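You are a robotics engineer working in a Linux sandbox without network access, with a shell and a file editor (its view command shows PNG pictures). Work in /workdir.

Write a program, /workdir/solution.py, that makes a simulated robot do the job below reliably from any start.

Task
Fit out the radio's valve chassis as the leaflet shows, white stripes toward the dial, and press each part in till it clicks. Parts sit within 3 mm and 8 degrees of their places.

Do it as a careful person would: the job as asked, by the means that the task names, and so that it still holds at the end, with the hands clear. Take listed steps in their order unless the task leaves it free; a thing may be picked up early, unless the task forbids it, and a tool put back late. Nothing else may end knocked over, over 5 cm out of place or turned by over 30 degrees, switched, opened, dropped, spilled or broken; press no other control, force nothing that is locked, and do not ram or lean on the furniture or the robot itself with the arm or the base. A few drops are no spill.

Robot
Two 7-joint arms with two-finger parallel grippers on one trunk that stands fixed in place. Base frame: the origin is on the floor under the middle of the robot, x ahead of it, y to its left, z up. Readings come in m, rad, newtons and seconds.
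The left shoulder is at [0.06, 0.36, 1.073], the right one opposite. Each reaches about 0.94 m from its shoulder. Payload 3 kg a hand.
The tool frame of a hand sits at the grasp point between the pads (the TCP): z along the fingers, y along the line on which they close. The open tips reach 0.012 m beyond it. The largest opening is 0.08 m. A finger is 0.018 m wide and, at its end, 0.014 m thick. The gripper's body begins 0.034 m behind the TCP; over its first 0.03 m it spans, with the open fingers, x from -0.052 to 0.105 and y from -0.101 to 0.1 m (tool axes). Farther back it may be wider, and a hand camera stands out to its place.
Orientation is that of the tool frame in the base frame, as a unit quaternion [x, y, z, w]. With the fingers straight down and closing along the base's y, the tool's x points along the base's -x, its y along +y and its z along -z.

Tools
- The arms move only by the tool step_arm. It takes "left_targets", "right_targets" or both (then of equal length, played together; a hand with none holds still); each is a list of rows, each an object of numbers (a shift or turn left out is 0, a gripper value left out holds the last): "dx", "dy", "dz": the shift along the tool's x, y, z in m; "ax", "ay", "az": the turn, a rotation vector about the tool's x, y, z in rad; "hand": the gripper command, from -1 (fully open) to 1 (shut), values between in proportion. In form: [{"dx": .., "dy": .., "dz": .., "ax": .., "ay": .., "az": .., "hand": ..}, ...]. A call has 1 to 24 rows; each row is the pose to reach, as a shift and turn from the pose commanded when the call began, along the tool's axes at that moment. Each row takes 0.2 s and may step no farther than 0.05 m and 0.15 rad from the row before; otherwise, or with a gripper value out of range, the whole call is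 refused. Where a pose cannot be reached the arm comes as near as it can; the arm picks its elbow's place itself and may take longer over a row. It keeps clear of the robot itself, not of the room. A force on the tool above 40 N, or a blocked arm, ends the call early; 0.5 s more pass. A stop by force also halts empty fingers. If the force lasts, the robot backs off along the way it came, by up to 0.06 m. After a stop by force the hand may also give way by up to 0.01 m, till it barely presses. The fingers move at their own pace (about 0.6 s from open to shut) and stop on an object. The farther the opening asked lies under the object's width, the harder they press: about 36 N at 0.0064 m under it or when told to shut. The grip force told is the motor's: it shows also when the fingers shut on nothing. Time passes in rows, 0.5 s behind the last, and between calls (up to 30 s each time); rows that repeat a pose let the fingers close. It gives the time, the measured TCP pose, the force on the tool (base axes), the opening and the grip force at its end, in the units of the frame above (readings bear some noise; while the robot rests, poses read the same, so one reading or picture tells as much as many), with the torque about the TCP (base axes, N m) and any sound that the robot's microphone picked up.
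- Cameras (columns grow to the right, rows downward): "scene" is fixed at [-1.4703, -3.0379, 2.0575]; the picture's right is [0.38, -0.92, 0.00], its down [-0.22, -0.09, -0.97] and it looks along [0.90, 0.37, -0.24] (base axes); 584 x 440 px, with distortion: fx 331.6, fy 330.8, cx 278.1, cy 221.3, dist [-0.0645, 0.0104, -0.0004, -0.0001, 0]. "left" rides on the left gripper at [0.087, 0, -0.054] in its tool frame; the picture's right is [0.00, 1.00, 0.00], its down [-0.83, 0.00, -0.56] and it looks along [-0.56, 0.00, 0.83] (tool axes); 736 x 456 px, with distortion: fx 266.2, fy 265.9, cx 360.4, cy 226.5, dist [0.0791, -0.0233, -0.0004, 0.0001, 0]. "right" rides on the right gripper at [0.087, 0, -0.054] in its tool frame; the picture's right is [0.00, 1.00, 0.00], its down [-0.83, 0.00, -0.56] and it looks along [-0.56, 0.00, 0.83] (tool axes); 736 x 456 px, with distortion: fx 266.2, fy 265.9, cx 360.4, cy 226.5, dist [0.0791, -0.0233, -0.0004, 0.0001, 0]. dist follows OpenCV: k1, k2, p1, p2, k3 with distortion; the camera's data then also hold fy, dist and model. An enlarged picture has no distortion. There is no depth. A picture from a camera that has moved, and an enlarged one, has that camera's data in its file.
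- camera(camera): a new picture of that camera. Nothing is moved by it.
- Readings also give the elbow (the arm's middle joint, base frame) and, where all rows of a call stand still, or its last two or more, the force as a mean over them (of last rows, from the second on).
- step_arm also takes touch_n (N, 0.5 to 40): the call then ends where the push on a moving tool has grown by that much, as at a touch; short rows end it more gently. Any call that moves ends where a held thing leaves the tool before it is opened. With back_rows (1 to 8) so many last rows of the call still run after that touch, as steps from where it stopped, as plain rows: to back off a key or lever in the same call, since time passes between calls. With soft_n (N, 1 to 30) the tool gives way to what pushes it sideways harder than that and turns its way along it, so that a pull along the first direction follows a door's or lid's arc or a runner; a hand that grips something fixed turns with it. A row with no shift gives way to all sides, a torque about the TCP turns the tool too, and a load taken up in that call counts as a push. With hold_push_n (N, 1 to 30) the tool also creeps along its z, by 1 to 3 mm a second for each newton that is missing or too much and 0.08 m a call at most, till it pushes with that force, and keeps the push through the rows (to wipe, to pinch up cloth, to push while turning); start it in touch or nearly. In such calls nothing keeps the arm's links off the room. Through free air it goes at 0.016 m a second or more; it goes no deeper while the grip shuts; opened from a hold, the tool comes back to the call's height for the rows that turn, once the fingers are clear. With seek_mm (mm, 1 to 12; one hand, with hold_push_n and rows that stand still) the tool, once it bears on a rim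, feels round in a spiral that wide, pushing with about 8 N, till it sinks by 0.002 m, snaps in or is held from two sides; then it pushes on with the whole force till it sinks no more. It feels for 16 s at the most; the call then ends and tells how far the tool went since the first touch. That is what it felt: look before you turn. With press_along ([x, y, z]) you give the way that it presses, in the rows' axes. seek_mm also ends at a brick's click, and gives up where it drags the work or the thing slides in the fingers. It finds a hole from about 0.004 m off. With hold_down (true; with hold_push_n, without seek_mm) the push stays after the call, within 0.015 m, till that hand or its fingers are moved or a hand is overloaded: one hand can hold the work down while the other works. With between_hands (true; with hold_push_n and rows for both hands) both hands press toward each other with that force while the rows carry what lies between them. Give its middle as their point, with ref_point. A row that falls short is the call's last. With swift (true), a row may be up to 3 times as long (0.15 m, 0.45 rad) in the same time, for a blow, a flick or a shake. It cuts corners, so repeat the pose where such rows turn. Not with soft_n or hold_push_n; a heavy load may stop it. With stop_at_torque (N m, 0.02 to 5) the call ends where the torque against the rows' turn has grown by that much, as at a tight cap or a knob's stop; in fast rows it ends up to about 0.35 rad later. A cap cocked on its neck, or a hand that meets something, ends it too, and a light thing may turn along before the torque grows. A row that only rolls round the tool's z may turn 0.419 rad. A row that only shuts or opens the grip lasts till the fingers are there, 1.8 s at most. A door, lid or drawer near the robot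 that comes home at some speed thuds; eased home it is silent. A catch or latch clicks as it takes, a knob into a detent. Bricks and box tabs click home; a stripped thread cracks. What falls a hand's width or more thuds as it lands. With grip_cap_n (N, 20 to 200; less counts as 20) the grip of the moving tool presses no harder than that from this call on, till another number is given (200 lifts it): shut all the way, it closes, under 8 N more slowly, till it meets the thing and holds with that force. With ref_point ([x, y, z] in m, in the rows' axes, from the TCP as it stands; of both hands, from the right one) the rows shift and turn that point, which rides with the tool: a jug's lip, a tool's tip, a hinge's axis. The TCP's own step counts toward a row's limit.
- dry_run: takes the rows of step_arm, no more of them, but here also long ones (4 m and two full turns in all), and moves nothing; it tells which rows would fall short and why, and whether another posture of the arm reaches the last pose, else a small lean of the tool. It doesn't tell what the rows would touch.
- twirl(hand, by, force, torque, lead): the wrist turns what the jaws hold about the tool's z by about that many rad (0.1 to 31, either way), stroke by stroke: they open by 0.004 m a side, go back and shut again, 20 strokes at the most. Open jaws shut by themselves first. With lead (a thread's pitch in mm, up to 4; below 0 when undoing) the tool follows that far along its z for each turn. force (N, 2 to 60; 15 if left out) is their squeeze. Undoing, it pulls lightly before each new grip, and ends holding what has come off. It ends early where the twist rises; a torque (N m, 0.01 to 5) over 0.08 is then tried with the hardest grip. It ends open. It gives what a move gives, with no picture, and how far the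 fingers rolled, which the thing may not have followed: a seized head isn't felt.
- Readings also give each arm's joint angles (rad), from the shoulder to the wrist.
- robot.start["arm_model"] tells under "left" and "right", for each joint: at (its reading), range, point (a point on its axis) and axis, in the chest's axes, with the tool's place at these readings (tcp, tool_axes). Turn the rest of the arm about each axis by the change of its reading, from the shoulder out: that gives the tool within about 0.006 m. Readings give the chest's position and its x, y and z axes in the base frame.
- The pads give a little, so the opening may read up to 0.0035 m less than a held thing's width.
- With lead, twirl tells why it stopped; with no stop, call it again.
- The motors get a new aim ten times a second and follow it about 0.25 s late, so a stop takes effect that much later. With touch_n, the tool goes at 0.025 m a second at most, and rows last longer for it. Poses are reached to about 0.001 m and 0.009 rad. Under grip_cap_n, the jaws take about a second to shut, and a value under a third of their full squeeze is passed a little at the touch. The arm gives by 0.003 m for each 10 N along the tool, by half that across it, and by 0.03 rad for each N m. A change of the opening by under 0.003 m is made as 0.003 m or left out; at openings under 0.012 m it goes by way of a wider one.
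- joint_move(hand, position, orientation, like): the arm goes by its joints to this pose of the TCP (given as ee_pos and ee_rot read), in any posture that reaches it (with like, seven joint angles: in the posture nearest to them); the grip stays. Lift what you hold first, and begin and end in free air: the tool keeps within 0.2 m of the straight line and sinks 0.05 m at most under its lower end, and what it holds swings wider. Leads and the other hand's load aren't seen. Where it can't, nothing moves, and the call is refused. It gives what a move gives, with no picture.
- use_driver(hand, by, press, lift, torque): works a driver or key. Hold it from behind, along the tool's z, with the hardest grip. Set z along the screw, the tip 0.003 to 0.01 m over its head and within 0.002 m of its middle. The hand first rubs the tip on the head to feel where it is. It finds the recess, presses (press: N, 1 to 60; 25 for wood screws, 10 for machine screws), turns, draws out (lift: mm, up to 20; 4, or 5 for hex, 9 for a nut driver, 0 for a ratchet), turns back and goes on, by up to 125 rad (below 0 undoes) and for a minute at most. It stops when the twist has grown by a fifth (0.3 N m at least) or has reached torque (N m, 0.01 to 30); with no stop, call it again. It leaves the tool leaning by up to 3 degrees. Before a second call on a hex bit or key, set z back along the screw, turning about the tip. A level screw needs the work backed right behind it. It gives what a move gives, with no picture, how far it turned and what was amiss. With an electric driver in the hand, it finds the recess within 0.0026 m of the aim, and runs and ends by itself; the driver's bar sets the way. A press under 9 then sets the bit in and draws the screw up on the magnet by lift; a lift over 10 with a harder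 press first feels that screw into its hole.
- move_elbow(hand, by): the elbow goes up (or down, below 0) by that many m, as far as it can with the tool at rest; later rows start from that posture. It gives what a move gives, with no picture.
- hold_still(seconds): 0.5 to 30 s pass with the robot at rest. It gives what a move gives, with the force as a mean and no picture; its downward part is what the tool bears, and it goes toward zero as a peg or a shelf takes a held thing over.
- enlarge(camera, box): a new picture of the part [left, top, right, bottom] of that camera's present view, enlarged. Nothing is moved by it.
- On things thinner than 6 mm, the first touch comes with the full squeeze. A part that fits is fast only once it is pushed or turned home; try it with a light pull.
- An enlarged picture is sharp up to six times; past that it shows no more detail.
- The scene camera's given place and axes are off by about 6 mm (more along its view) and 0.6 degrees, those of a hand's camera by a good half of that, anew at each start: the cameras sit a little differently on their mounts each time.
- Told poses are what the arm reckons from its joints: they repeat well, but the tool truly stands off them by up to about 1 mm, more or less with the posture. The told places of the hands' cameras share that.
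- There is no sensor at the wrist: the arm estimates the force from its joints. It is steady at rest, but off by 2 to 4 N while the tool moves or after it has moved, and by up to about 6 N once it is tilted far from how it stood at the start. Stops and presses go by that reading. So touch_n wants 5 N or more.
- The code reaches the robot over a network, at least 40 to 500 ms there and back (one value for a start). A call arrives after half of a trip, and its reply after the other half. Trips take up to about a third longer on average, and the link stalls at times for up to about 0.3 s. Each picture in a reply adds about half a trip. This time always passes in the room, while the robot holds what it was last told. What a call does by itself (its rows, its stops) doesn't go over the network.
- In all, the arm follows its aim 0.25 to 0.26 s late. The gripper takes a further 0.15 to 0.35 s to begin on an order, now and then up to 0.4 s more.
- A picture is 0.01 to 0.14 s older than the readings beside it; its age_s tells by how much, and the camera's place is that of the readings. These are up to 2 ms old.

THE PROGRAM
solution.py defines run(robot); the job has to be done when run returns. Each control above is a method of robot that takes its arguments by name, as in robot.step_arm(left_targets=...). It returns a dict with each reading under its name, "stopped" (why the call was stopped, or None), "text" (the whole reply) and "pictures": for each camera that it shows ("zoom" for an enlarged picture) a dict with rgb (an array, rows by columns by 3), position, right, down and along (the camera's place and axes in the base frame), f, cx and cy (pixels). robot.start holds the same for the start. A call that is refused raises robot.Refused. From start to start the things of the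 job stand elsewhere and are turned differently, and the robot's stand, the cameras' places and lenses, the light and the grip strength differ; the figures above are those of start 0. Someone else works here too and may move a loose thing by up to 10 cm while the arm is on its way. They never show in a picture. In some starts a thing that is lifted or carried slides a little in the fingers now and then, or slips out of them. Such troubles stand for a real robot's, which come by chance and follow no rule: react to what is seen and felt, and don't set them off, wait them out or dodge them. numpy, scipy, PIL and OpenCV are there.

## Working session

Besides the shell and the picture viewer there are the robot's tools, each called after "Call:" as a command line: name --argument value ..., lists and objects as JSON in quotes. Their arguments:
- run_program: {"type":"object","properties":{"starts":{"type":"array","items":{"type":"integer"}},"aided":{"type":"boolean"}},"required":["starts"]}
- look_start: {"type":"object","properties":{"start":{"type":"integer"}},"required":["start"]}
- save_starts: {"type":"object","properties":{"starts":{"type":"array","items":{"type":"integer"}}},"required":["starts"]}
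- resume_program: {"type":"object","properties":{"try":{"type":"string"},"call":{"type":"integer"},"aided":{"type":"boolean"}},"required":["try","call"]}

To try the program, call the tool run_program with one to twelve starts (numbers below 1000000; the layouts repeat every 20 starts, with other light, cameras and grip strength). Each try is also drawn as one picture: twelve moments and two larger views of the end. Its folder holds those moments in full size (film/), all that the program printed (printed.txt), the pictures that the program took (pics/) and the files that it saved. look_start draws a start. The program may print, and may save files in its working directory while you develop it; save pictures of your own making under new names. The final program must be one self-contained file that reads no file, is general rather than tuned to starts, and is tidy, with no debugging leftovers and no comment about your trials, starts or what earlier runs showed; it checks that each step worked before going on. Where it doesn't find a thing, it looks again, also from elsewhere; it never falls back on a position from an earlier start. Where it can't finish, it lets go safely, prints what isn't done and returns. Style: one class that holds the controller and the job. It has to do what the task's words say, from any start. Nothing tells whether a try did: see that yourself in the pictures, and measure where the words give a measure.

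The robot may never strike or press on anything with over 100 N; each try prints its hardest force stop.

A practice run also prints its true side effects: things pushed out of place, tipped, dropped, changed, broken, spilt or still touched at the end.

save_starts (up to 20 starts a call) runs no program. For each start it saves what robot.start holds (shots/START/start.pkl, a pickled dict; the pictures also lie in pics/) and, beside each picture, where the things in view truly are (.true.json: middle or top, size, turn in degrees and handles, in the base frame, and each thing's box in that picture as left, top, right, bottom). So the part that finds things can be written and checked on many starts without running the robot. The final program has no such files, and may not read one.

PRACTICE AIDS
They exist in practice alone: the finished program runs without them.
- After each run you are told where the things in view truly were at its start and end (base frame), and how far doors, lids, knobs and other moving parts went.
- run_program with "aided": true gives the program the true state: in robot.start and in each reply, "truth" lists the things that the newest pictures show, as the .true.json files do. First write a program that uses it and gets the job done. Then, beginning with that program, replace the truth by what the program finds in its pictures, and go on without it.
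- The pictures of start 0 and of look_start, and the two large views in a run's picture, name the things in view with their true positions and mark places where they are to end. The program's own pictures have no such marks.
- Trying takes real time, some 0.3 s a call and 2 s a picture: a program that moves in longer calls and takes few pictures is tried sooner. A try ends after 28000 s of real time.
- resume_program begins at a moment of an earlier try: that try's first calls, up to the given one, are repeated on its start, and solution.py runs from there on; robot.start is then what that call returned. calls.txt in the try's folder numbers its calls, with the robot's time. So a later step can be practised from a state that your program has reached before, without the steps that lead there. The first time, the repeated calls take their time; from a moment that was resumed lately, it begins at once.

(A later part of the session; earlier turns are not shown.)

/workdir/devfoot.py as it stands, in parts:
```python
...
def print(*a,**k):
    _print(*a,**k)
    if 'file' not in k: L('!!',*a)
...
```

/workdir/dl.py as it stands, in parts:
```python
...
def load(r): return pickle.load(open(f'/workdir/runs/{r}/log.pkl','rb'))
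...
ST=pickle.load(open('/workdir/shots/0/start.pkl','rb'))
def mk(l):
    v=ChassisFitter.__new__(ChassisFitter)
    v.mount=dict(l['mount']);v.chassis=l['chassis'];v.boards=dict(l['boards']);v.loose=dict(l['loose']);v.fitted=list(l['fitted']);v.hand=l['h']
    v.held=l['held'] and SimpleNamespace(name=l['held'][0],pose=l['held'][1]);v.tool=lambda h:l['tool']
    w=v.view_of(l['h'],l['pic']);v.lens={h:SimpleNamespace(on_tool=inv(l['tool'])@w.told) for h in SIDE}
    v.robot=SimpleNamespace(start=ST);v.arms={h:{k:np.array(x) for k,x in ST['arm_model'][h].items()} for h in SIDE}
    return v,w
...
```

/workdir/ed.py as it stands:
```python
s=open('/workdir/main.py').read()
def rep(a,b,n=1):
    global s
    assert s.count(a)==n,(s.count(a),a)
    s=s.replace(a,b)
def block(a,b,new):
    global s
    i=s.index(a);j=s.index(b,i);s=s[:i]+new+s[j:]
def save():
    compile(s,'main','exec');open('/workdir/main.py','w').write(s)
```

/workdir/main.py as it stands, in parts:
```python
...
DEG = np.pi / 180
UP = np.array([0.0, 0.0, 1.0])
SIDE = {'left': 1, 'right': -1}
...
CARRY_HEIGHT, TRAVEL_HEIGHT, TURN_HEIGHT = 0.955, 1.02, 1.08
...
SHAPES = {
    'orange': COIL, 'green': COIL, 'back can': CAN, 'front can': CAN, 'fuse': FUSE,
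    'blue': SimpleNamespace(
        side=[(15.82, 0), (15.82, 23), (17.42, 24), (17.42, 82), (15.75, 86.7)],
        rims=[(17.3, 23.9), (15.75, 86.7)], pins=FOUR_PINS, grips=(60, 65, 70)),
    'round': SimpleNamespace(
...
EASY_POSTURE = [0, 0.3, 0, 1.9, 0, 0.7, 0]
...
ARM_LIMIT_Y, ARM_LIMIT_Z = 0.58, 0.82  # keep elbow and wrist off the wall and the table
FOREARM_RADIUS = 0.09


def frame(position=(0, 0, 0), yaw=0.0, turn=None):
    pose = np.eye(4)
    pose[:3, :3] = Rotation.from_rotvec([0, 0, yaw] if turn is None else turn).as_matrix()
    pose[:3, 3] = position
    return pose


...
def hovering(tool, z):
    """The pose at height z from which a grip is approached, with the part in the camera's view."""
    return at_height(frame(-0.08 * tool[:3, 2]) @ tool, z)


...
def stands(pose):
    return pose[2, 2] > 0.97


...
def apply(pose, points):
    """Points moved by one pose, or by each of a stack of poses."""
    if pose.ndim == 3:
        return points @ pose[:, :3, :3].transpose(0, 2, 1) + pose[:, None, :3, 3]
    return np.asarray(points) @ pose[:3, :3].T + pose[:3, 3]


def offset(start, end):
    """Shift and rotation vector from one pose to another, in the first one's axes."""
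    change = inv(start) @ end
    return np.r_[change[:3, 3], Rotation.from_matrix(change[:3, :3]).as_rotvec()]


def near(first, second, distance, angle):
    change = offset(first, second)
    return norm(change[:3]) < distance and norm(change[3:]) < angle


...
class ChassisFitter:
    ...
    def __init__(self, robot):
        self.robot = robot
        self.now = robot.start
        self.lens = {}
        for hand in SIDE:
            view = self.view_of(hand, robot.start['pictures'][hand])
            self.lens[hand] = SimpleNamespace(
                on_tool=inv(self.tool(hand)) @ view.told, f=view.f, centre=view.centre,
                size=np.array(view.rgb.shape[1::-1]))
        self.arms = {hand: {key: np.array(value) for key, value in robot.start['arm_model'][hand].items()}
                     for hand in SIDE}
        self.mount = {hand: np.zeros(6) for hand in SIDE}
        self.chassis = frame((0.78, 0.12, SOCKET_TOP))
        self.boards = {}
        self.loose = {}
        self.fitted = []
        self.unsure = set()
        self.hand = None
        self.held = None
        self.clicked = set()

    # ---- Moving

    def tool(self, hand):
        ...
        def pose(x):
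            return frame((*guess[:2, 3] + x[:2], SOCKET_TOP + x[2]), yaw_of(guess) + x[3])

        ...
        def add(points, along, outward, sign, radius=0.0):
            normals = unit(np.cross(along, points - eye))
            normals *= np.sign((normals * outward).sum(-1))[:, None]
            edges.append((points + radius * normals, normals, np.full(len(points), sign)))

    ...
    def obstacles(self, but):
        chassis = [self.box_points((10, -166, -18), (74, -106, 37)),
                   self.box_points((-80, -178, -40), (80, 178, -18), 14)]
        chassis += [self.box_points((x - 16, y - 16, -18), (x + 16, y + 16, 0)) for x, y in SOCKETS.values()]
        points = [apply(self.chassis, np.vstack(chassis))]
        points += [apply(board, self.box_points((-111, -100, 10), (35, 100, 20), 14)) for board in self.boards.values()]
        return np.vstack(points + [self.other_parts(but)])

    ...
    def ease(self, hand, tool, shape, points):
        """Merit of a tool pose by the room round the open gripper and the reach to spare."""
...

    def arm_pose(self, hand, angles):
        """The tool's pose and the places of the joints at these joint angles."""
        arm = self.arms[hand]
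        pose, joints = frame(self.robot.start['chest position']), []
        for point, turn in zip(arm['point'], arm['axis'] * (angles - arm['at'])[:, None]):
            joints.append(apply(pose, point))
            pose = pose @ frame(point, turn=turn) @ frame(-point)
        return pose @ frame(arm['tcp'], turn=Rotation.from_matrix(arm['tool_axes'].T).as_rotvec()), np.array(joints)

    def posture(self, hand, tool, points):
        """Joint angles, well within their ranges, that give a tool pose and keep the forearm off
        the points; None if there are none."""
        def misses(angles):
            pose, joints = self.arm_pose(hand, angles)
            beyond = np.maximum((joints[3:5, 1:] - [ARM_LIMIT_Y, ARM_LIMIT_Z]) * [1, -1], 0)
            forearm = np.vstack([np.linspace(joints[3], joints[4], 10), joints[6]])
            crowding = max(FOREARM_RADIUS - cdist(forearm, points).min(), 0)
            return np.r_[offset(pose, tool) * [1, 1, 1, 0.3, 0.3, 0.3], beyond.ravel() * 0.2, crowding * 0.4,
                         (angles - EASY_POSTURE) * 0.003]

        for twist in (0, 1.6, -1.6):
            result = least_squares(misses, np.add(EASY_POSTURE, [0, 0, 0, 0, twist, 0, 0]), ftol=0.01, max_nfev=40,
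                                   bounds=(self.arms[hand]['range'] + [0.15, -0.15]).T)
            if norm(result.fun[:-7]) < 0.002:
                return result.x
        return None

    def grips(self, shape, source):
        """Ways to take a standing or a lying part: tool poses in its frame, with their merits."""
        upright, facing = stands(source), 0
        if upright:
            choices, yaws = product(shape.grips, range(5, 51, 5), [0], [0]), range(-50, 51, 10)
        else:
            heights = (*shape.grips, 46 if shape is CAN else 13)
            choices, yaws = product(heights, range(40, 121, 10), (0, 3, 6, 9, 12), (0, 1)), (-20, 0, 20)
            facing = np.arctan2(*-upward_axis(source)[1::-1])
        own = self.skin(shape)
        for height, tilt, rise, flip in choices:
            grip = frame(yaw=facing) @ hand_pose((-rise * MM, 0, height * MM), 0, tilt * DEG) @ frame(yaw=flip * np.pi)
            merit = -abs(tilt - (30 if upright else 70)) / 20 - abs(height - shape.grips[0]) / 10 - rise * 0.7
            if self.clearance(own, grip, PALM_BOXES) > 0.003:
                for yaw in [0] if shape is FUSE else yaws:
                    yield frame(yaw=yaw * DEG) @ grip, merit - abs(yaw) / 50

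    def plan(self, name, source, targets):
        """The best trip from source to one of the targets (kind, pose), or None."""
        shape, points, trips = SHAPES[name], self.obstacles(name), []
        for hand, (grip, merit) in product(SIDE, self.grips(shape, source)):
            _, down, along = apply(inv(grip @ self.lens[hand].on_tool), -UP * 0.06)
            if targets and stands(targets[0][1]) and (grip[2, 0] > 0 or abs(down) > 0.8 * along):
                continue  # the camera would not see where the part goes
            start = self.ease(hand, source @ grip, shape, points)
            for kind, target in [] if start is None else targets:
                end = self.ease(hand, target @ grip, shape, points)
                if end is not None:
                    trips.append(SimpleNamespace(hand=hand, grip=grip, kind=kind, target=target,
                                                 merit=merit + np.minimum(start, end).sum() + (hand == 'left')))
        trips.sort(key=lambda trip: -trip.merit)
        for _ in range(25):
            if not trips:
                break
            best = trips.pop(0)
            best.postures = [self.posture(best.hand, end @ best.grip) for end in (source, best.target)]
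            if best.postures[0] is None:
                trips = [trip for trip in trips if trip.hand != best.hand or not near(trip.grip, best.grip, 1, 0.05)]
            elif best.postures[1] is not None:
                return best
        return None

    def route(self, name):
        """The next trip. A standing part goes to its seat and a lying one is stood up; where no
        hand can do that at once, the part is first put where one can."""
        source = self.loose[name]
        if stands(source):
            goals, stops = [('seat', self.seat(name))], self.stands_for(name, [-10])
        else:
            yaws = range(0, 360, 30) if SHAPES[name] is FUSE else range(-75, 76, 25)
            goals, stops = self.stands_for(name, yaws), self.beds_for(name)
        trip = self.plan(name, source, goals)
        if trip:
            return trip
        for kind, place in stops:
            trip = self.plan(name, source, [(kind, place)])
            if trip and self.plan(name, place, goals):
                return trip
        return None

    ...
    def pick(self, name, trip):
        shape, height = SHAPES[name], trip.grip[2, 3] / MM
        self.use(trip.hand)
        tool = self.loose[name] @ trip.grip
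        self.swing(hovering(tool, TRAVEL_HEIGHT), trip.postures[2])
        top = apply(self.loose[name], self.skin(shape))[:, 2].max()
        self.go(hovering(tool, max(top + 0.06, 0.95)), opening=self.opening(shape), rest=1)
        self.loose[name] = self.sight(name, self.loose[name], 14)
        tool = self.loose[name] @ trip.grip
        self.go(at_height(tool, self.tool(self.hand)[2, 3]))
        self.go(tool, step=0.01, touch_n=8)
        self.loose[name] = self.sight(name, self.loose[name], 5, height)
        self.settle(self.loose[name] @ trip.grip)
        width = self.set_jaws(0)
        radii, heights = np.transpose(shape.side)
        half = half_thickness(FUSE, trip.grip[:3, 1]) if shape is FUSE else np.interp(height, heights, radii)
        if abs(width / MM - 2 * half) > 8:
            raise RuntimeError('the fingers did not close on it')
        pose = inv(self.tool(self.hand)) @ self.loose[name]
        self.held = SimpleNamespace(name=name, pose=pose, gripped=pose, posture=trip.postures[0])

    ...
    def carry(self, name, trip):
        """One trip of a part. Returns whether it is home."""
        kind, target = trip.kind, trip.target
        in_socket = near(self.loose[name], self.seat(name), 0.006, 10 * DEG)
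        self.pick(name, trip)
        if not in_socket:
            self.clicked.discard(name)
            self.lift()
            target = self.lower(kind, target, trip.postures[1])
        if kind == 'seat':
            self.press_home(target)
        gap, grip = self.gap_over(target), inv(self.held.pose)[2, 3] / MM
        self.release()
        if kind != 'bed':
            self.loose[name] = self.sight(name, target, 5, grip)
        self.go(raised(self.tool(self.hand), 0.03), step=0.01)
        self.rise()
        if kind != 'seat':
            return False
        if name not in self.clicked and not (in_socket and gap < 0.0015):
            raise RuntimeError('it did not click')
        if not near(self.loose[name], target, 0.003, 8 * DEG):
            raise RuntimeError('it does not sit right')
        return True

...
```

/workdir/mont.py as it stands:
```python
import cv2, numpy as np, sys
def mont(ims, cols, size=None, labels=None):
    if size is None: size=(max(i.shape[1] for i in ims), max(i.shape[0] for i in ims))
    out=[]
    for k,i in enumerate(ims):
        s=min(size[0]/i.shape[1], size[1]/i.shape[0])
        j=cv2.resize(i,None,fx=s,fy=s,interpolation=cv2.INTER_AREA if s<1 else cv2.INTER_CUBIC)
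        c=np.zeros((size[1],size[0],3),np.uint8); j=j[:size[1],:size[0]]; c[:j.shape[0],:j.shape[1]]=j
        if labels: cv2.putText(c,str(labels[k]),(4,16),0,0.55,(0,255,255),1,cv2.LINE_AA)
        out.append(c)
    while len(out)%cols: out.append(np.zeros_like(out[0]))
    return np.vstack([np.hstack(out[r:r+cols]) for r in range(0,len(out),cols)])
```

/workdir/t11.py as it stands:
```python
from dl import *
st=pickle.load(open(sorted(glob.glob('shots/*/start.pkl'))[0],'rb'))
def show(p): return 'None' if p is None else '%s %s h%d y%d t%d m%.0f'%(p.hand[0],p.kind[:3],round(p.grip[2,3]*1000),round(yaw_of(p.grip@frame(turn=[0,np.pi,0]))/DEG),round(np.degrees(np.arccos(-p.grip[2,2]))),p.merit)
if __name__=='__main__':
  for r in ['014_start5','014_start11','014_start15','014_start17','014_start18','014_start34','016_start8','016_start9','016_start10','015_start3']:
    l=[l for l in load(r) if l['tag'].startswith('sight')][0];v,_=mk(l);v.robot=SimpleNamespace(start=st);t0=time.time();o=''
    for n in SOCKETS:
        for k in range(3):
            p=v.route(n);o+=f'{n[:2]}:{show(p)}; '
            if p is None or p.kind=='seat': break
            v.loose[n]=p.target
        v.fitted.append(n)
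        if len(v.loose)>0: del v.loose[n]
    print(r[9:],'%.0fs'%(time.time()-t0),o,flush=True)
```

```bash
cd /workdir && ls runs | tail -12; ls runs/023_start8; grep -n -B8 -A6 leant runs/023_start8/dev.txt | head -50; grep -n -i "leant" runs/023_start8/calls.txt | head; head -c 1500 runs/023_start8/calls.txt
```

```text
018_start2
018_start3
018_start4
018_start7
019_start4
020_start4
021_start4
022_start4
023_start10
023_start12
023_start8
023_start9
calls.txt
dev.txt
film
film.png
log.pkl
pics
printed.txt
solution.py
61-  spot#42  [-0.8 -1.2  0. ] q0.70 err[ 1.1  0.5 -0. ] yaw1 tilt0
62-  spot#43  [-0.3  0.   0. ] q0.68 err[ 0.9  0.5 -0. ] yaw1 tilt0
63-  DROPPED front can
64-!! front can: it slipped out of the fingers
65-  chassis [ 0.3  0.2 -0.1  0.1]
66-board coils [743.6 -215.9 752.0 y2.0] # 45
67-  SEARCH front can True [1003.4 -345.3 767.0 y141.7] axis [-7.8  6.2 -0.1] err[ 7.4 -5.3 -0.2] yaw180 tilt90 # 57 cpu 237
68-front can right pocket h78 y-20 t40 m-2 cpu 0 t 518.4
69:   > the right forearm leant on something, up to 7 N t 531.8
70:   > the right forearm leant on something, up to 13 N t 533.2
71:   > the right forearm leant on something, up to 18 N t 534.2
72:   > the right forearm leant on something, up to 21 N t 535.3
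73:   > the right forearm leant on something, up to 30 N t 537.4
74-   REFUSED joint_move it found no way there; nothing moved [0.6648273952493644, -0.13882581714607733, 1.08] [ 1.2  0.9 -0.9  1.8 -0.   0.8  1.8] [0.222, 0.833, -0.218, 1.114, -0.637, 0.463, -1.696]
75-  held#60 [ 0.5  0.6 -0.6 -0.4  0.1  0. ] q0.94 err[ 0.5 -0.2 -0.2] yaw-125 tilt1 w 0.0518
76-  spot#60 pocket [-0.7  0.2 -0. ] q0.58 
77-  push 6 gap -0.2 [-0.5, -1.7, 2.2]
78-  spot#61  [-0.8  0.1 -0. ] q0.77 err[ 0.6 -0.2 -0. ] yaw-126 tilt0
79-  chassis [-0.  -0.1 -0.1 -0. ]
1 1.4 s joint_move
2 2.3 s step_arm
3 4.6 s joint_move
4 6.2 s step_arm
5 7.9 s step_arm
6 8.0 s enlarge
7 12.2 s step_arm
8 12.3 s enlarge
9 15.2 s step_arm
10 15.3 s enlarge
11 17.6 s step_arm
12 17.7 s enlarge
13 19.0 s step_arm
14 20.6 s joint_move
15 20.8 s enlarge
16 22.9 s joint_move
17 24.4 s joint_move
18 26.0 s step_arm
19 27.8 s step_arm
20 28.0 s enlarge
21 32.0 s step_arm
22 32.2 s enlarge
23 34.4 s step_arm
24 34.5 s enlarge
25 37.0 s step_arm
26 37.1 s enlarge
27 38.7 s step_arm
28 40.4 s joint_move
29 40.5 s enlarge
30 44.7 s joint_move
31 46.1 s step_arm
32 46.3 s enlarge
33 47.5 s step_arm
34 53.5 s step_arm
35 53.7 s enlarge
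36 54.9 s step_arm
37 56.0 s step_arm
38 57.0 s step_arm
39 59.0 s step_arm
40 60.5 s step_arm
41 62.8 s step_arm
42 66.7 s step_arm
43 71.9 s step_arm
44 72.0 s enlarge
45 74.1 s step_arm
46 75.2 s step_arm
47 76.2 s step_arm
48 79.2 s step_arm
49 81.8 s step_arm
50 83.8 s step_arm
51 84.0 s enlarge
52 85.7 s step_arm
53 87.3 s step_arm
54 91.6 s joint_move
55 94.3 s joint_move
56 95.6 s step_arm
57 95.7 s enlarge
58 97.0 s step_arm
59 103.1 s step_arm
60 103.2 s enlarge
61 104.5 s step_arm
62 105.5 s step_arm
63 106.6 s step_arm
64 108.8 s step_arm
65 110.3 s step_arm
66 112.5 s step_arm
67 114.4 s step_arm
68 120.9 s step_arm
69 121.1 s enlarge
70 123.0 s step_arm
71 124.1 s step_arm
72 125.2 s step_arm
73 126.9 s step_arm
74 128.4 s step_arm
75 130.3 s step_arm
76 130.4 s enlarge
77 132.4 s step_arm
78 133.4 s step_arm
79 134.5 s st
```

View /workdir/runs/023_start8/film.png

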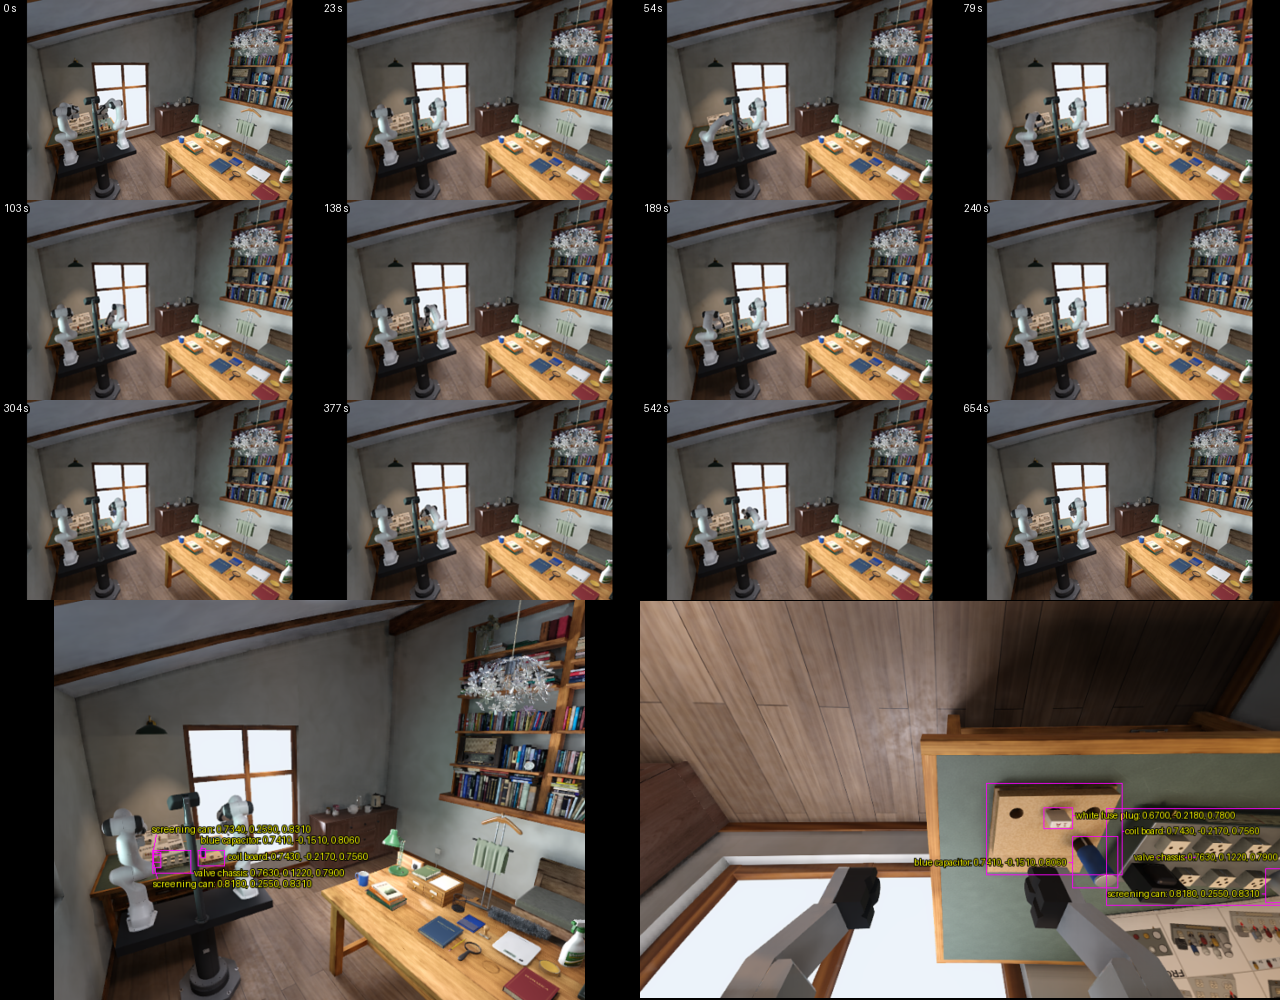

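```bash
cd /workdir; cat runs/023_start8/printed.txt | head -30; awk '$2>515 && $2<545' runs/023_start8/calls.txt
```

```text
back can: it slipped out of the fingers
front can: it slipped out of the fingers
Not fitted: blue, round, tall, fuse, grey, red, gold
240 515.3 s joint_move
241 515.4 s enlarge
242 518.4 s joint_move
243 518.5 s enlarge
244 521.4 s joint_move
245 522.9 s step_arm
246 523.0 s enlarge
247 524.3 s step_arm
248 531.8 s step_arm
249 532.0 s enlarge
250 533.2 s step_arm
251 534.2 s step_arm
252 535.3 s step_arm
253 537.4 s step_arm
254 538.8 s step_arm
255 539.7 s step_arm
256 542.1 s step_arm
257 543.6 s step_arm
```

```bash
cd /workdir && cat > t19.py <<'E'
from dl import *
L=load('023_start8')
for i in (58,59):
    l=L[i];v,w=mk(l);T=l['tool'];print(i,l['tag'],T[:3,3]*1000,T[:3,2]*10,T[:3,0]*10)
    q0=np.array([0.222, 0.833, -0.218, 1.114, -0.637, 0.463, -1.696])
    r=least_squares(lambda q:np.r_[offset(v.arm_pose('right',q)[0],T),(q-q0)*.003],q0)
    P,J=v.arm_pose('right',r.x);print(r.x*10);print(J*1000)
print({k:p[:3,3]*1000 for k,p in l['loose'].items()})
print([(t['name'],t['centre']) for t in l['truth']])
print(v.arms['right']['range'])
E
python t19.py
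```

```text
58 sight front can [ 959.3 -334.9  949.6] [ 7.4 -3.  -6. ] [ 3.4 -6.   7.3]
[  1.8  10.9  -2.8   9.9  -6.6   3.  -16. ]
[[  60.1 -359.9 1072.9]
 [  60.1 -359.9 1072.9]
 [ 336.1 -309.8 1218.4]
 [ 376.1 -325.9 1148. ]
 [ 753.9 -335.4 1041.1]
 [ 753.9 -335.4 1041.1]
 [ 885.1 -304.4 1009.3]]
59 sight front can [ 939.  -300.4  778.2] [ 7.4 -3.  -6. ] [ 3.4 -6.   7.2]
[  2.5  14.4  -4.3   8.   -6.9   2.3 -13.3]
[[  60.1 -359.9 1072.9]
 [  60.1 -359.9 1072.9]
 [ 363.3 -281.3 1115.2]
 [ 381.6 -312.4 1041.1]
 [ 743.9 -313.2  889.2]
 [ 743.9 -313.2  889.2]
 [ 865.3 -270.1  838.7]]
{'front can': array([1003.3, -345.2,  767. ]), 'blue': array([ 741.3, -149.9,  772. ]), 'fuse': array([ 670.6, -218.4,  772. ]), 'round': array([715.7, 458.3, 772. ]), 'tall': array([711.1, 524.2, 772. ]), 'grey': array([642.8, 453.3, 772. ]), 'red': array([638.2, 519.1, 772. ]), 'gold': array([647.4, 387.4, 772. ])}
[('valve chassis', [0.763, 0.122, 0.79]), ('gold radio valve', [0.645, 0.385, 0.805]), ('red radio valve', [0.634, 0.517, 0.8]), ('grey radio valve', [0.639, 0.451, 0.808]), ('tall clear radio valve', [0.706, 0.523, 0.818]), ('round clear radio valve', [0.712, 0.457, 0.806]), ('green coil', [0.734, 0.259, 0.829]), ('orange coil', [0.818, 0.255, 0.829]), ('blue capacitor', [0.741, -0.151, 0.806]), ('white fuse plug', [0.67, -0.218, 0.78]), ('screening can', [0.818, 0.255, 0.831]), ('screening can', [0.967, -0.317, 0.767]), ('coil board', [0.743, -0.217, 0.756]), ('valve board', [0.712, 0.457, 0.756]), ('red scrap tray', [0.838, -0.182, 0.455])]
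[[-2.9  2.9]
 [-1.7  1.7]
 [-2.9  2.9]
 [ 0.1  3. ]
 [-2.9  2.9]
 [-0.6  3.1]
 [-3.6  2.1]]
```

```bash
cd /workdir && cat > t19.py <<'E'
from dl import *
def chain(v,hand,q):
    arm=v.arms[hand];pose=frame(ST['chest position']);J=[];A=[]
    for p,a,d in zip(arm['point'],arm['axis'],q-arm['at']):
        J.append(apply(pose,p));A.append(pose[:3,:3]@a);pose=pose@frame(p,turn=a*d)@frame(-p)
    return np.array(J),np.array(A)
L=load('023_start8')
l=L[59];v,w=mk(l);T=l['tool']
q0=np.array([0.222, 0.833, -0.218, 1.114, -0.637, 0.463, -1.696])
r=least_squares(lambda q:np.r_[offset(v.arm_pose('right',q)[0],T),(q-q0)*.003],q0)
J,A=chain(v,'right',r.x);print(A[5]*10)
pts=v.obstacles('front can')
for s in (1,-1):
    c=J[5]+s*.075*A[5];d=norm(pts-c,axis=1);print(s,c*1000,d.min()*1000,pts[d.argmin()]*1000)
print(v.arms['right']['axis'],v.arms['left']['axis'])
E
python t19.py
```

```text
[-4.7  4.1 -7.8]
1 [ 708.5 -282.5  830.6] 59.170359725248574 [ 714.3 -276.9  772. ]
-1 [ 779.2 -344.   947.8] 178.21918212184576 [ 782.  -314.6  772. ]
[[ 0.   0.   1. ]
 [-0.2  1.   0. ]
 [-0.1 -0.   1. ]
 [-0.3  1.  -0. ]
 [ 0.8  0.2 -0.6]
 [-0.3  1.   0. ]
 [ 0.   0.  -1. ]] [[ 0.   0.  -1. ]
 [ 0.1  1.   0. ]
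 [ 0.3 -0.  -0.9]
 [ 0.3  1.   0.1]
 [-0.8  0.2  0.6]
 [ 0.3  1.   0. ]
 [-0.  -0.   1. ]]
```

```bash
cd /workdir && cat > e1.py <<'E'
from ed import *
block('''    def arm_pose(self, hand, angles):''','''    def grips(self, shape, source):''','''    def arm_pose(self, hand, angles):
        """At these joint angles: the tool's pose, and points in the forearm from the elbow to the
        wrist and on to the knuckle beside it."""
        arm = self.arms[hand]
        pose, joints = frame(self.robot.start['chest position']), []
        for point, axis, angle in zip(arm['point'], arm['axis'], angles - arm['at']):
            joints.append(apply(pose, [point, point + KNUCKLE * axis]))
            pose = pose @ frame(point, turn=axis * angle) @ frame(-point)
        tool = pose @ frame(arm['tcp'], turn=Rotation.from_matrix(arm['tool_axes'].T).as_rotvec())
        return tool, np.vstack([np.linspace(joints[3][0], joints[5][0], 7), joints[5][1]])

    def posture(self, hand, tool, points, like=EASY_POSTURE):
        """Joint angles, well within their ranges, that give a tool pose and keep the forearm off
        the points; None if there are none."""
        def misses(angles):
            pose, forearm = self.arm_pose(hand, angles)
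            beyond = np.r_[forearm[:-1, 1].max() - ARM_LIMIT_Y, ARM_LIMIT_Z - forearm[:, 2].min(),
                           2 * (FOREARM_RADIUS - cdist(forearm, points).min())]
            return np.r_[offset(pose, tool) * [1, 1, 1, 0.3, 0.3, 0.3], np.maximum(beyond, 0) * 0.2,
                         (angles - like) * 0.003]

        low, high = (self.arms[hand]['range'] + [0.15, -0.15]).T
        for twist in (0, 1.6, -1.6):
            start = np.clip(np.add(like, [0, 0, 0, 0, twist, 0, 0]), low, high)
            result = least_squares(misses, start, bounds=(low, high), ftol=0.01, max_nfev=40)
            if norm(result.fun[:-7]) < 0.002:
                return result.x
        return None

''')
rep('''FOREARM_RADIUS = 0.09
''','''FOREARM_RADIUS, KNUCKLE = 0.068, 0.075
''')
block('''    def plan(self, name, source, targets):''','''    def route(self, name):''','''    def plan(self, name, source, targets):
        """The best trip from source to one of the targets (kind, pose), or None."""
        shape, points, trips = SHAPES[name], self.obstacles(name), []
        for hand, (grip, merit) in product(SIDE, self.grips(shape, source)):
            _, down, along = apply(inv(grip @ self.lens[hand].on_tool), -UP * 0.06)
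            if targets and stands(targets[0][1]) and (grip[2, 0] > 0 or abs(down) > 0.8 * along):
                continue  # the camera would not see where the part goes
            merit -= 4 * sum(near(source @ grip, missed, 0.015, 15 * DEG) for missed in self.missed_grips)
            start = self.ease(hand, source @ grip, shape, points)
            for kind, target in [] if start is None else targets:
                end = self.ease(hand, target @ grip, shape, points)
                if end is not None:
                    trips.append(SimpleNamespace(hand=hand, grip=grip, kind=kind, target=target,
                                                 merit=merit + np.minimum(start, end).sum() + (hand == 'left')))
        trips.sort(key=lambda trip: -trip.merit)
        for _ in range(25):
            if not trips:
                break
            best = trips.pop(0)
            tool = source @ best.grip
            best.taking = self.posture(best.hand, tool, points)
            best.coming = None if best.taking is None else self.posture(
                best.hand, hovering(tool, TRAVEL_HEIGHT), points, best.taking)
            if best.coming is None:
                trips = [trip for trip in trips if trip.hand != best.hand or not near(trip.grip, best.grip, 1, 0.05)]
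                continue
            best.placing = self.posture(best.hand, best.target @ best.grip, points)
            if best.placing is not None:
                return best
        return None

''')
rep("trip.postures[2]","trip.coming");rep("trip.postures[0]","trip.taking");rep("trip.postures[1]","trip.placing")
rep('''        self.clicked = set()

''','''        self.clicked = set()
        self.missed_grips = []

''')
save()
E
python e1.py && sed -i 's/v.held=l/v.missed_grips=[];v.held=l/' dl.py && time python t11.py
```

```text
5 7s or:l sea h45 y0 t30 m18; gr:l sea h45 y-40 t50 m12; ba:r poc h69 y-50 t20 m16; ba:l sea h69 y0 t10 m17; fr:r poc h69 y0 t20 m16; fr:l sea h73 y0 t30 m18; bl:l sea h60 y-30 t30 m17; ro:l sea h60 y-40 t10 m15; ta:l sea h92 y40 t30 m14; fu:l sea h23 y0 t30 m16; gr:l sea h75 y20 t30 m15; re:l sea h45 y-30 t25 m17; go:l sea h56 y-50 t15 m16; 
11 8s or:l sea h45 y0 t30 m18; gr:r poc h45 y0 t30 m17; gr:l sea h45 y0 t30 m18; ba:r poc h69 y-50 t20 m16; ba:l sea h73 y-30 t30 m17; fr:r poc h69 y0 t20 m16; fr:l sea h73 y0 t30 m18; bl:l sea h60 y-30 t40 m17; ro:l sea h60 y-40 t10 m15; ta:l sea h92 y40 t30 m14; fu:r sea h23 y0 t15 m16; gr:l sea h75 y20 t30 m15; re:l sea h45 y-30 t25 m17; go:l sea h56 y-50 t15 m16; 
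15 8s or:l sea h45 y0 t30 m18; gr:r poc h45 y0 t30 m17; gr:l sea h45 y0 t30 m18; ba:r poc h73 y-50 t25 m15; ba:l sea h73 y-30 t30 m17; fr:r poc h69 y0 t20 m16; fr:l sea h73 y0 t30 m18; bl:l sea h60 y-40 t45 m16; ro:l sea h60 y-40 t10 m16; ta:l sea h92 y40 t30 m14; fu:r sea h23 y0 t15 m16; gr:l sea h75 y20 t30 m15; re:l sea h45 y-30 t25 m17; go:l sea h56 y-50 t15 m16; 
17 9s or:l sea h45 y0 t30 m18; gr:r poc h45 y0 t30 m17; gr:l sea h45 y0 t30 m18; ba:r poc h78 y-50 t15 m11; ba:l sea h73 y-30 t30 m17; fr:r poc h69 y0 t20 m16; fr:l sea h73 y0 t30 m18; bl:l sea h65 y-30 t40 m16; ro:l sea h60 y-40 t10 m16; ta:l sea h92 y40 t30 m14; fu:r sea h23 y0 t15 m16; gr:l sea h75 y20 t30 m15; re:l sea h45 y-30 t25 m17; go:l sea h56 y-50 t15 m16; 
18 7s or:l sea h45 y0 t30 m18; gr:l sea h45 y-30 t50 m13; ba:r poc h69 y-50 t20 m16; ba:l sea h73 y-30 t30 m17; fr:r poc h69 y0 t20 m16; fr:l sea h73 y0 t30 m18; bl:l sea h60 y-30 t30 m17; ro:l sea h60 y-40 t15 m11; ta:l sea h92 y40 t30 m14; fu:l sea h23 y0 t30 m16; gr:l sea h75 y20 t30 m15; re:l sea h45 y-30 t25 m17; go:l sea h56 y-50 t15 m16; 
34 8s or:l sea h45 y0 t30 m18; gr:r poc h45 y0 t30 m17; gr:l sea h45 y0 t30 m18; ba:r poc h73 y-50 t25 m13; ba:l sea h73 y-30 t30 m17; fr:r poc h69 y0 t20 m16; fr:l sea h73 y0 t30 m18; bl:l sea h60 y-40 t35 m17; ro:l sea h60 y-40 t15 m13; ta:l sea h92 y40 t30 m14; fu:r sea h23 y0 t15 m16; gr:l sea h75 y20 t30 m15; re:l sea h45 y-30 t25 m17; go:l sea h56 y-50 t15 m16; 
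8 9s or:l sea h45 y0 t30 m18; gr:r poc h45 y0 t30 m17; gr:l sea h45 y0 t30 m18; ba:r poc h69 y-50 t20 m16; ba:l sea h69 y0 t10 m17; fr:r poc h69 y0 t20 m16; fr:l sea h73 y0 t30 m18; bl:l sea h60 y-30 t35 m17; ro:l sea h60 y-40 t10 m16; ta:l sea h92 y40 t30 m14; fu:r sea h23 y0 t15 m16; gr:l sea h75 y20 t30 m15; re:l sea h45 y-30 t25 m17; go:l sea h56 y-50 t15 m16; 
9 7s or:l sea h45 y0 t30 m18; gr:l sea h45 y-50 t50 m14; ba:r poc h69 y-50 t20 m16; ba:l sea h69 y0 t10 m17; fr:r poc h69 y0 t20 m16; fr:l sea h73 y0 t30 m18; bl:l sea h60 y-30 t30 m17; ro:l sea h60 y-40 t15 m13; ta:l sea h92 y40 t30 m14; fu:r sea h23 y0 t15 m16; gr:l sea h75 y20 t30 m15; re:l sea h45 y-30 t25 m17; go:l sea h56 y-50 t15 m16; 
10 7s or:l sea h45 y0 t30 m18; gr:l sea h45 y-50 t50 m13; ba:r poc h69 y-50 t20 m16; ba:l sea h69 y0 t10 m17; fr:r poc h69 y0 t20 m16; fr:l sea h73 y0 t30 m18; bl:l sea h60 y-30 t35 m17; ro:l sea h60 y-40 t15 m13; ta:l sea h92 y40 t30 m14; fu:r sea h23 y0 t15 m16; gr:l sea h75 y20 t30 m15; re:l sea h45 y-30 t25 m17; go:l sea h56 y-50 t15 m16; 
3 7s or:l sea h45 y0 t30 m18; gr:l sea h45 y-40 t50 m14; ba:r poc h69 y-50 t20 m16; ba:l sea h69 y0 t10 m17; fr:r poc h69 y0 t20 m16; fr:l sea h73 y0 t30 m18; bl:l sea h60 y-40 t30 m17; ro:l sea h60 y-40 t15 m12; ta:l sea h92 y40 t30 m14; fu:l sea h23 y0 t35 m16; gr:l sea h75 y20 t30 m15; re:l sea h45 y-30 t25 m17; go:l sea h56 y-50 t15 m16; 
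real	1m18.674s
user	1m17.680s
sys	0m0.787s
```

```bash
cd /workdir && ls v | head -80 | tr '\n' ' '; ls runs | head -12 | tr '\n' ' '; ls runs/00[1-3]*/ | head -40 | tr '\n' ' '
```

```text
a.png all_left.png all_right.png all_scene.png b.png 002_start1 003_start12 004_start1 005_start1 006_start1 007_start1 008_start1 009_start1 010_start0 010_start2 010_start3 010_start4 runs/002_start1/: pics  runs/003_start12/: calls.txt film film.png pics printed.txt solution.py 
```

```bash
cd /workdir && ls runs/003_start12/pics runs/002_start1/pics runs/004_start1/pics pics | head -120 | tr '\n' ' '; cat runs/003_start12/solution.py | head -50
```

```text
pics:  runs/002_start1/pics: 000_left.json 000_left.png 000_right.json 000_right.png 000_scene.json 000_scene.png  runs/003_start12/pics: 000_left.json 000_left.png 000_right.json 000_right.png 000_scene.json 000_scene.png 001_zoom.json 001_zoom.png 002_zoom.json 002_zoom.png  runs/004_start1/pics: 000_left.json 000_left.png 000_right.json 000_right.png 000_scene.json 000_scene.png 003_left.json 003_left.png 004_zoom.json 004_zoom.png 005_zoom.json 005_zoom.png 006_zoom.json 006_zoom.png 007_zoom.json 007_zoom.png 008_zoom.json 008_zoom.png 009_zoom.json 009_zoom.png 010_zoom.json 010_zoom.png 013_left.json 013_left.png 014_zoom.json 014_zoom.png 015_zoom.json 015_zoom.png 016_zoom.json 016_zoom.png 020_left.json 020_left.png 021_zoom.json 021_zoom.png 023_right.json 023_right.png 024_zoom.json 024_zoom.png import numpy as np, cv2, pickle
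from scipy.spatial.transform import Rotation as Rot
def run(robot):
    print(robot.start.keys())
    import inspect
    print([m for m in dir(robot) if not m.startswith('_')])
    r=robot.enlarge(camera='scene',box=[210,130,330,220])
    print(r['text']); print({k:(v if k!='rgb' else v.shape) for k,v in r['pictures']['zoom'].items()})
    r=robot.enlarge(camera='scene',box=[235,135,305,205])
    print(r['text'])
    print(r.get('truth'))
```

```bash
cd /workdir && python -c "
import cv2,numpy as np
ims=[cv2.imread('runs/004_start1/pics/%03d_zoom.png'%i)[::-1,::-1] for i in (4,5,6,7,8,9)]
ims=[cv2.resize(i,(736,456)) for i in ims]
cv2.imwrite('v/a.png',np.vstack([np.hstack(ims[i:i+2]) for i in (0,2,4)]))"
```

```text
(no output)
```

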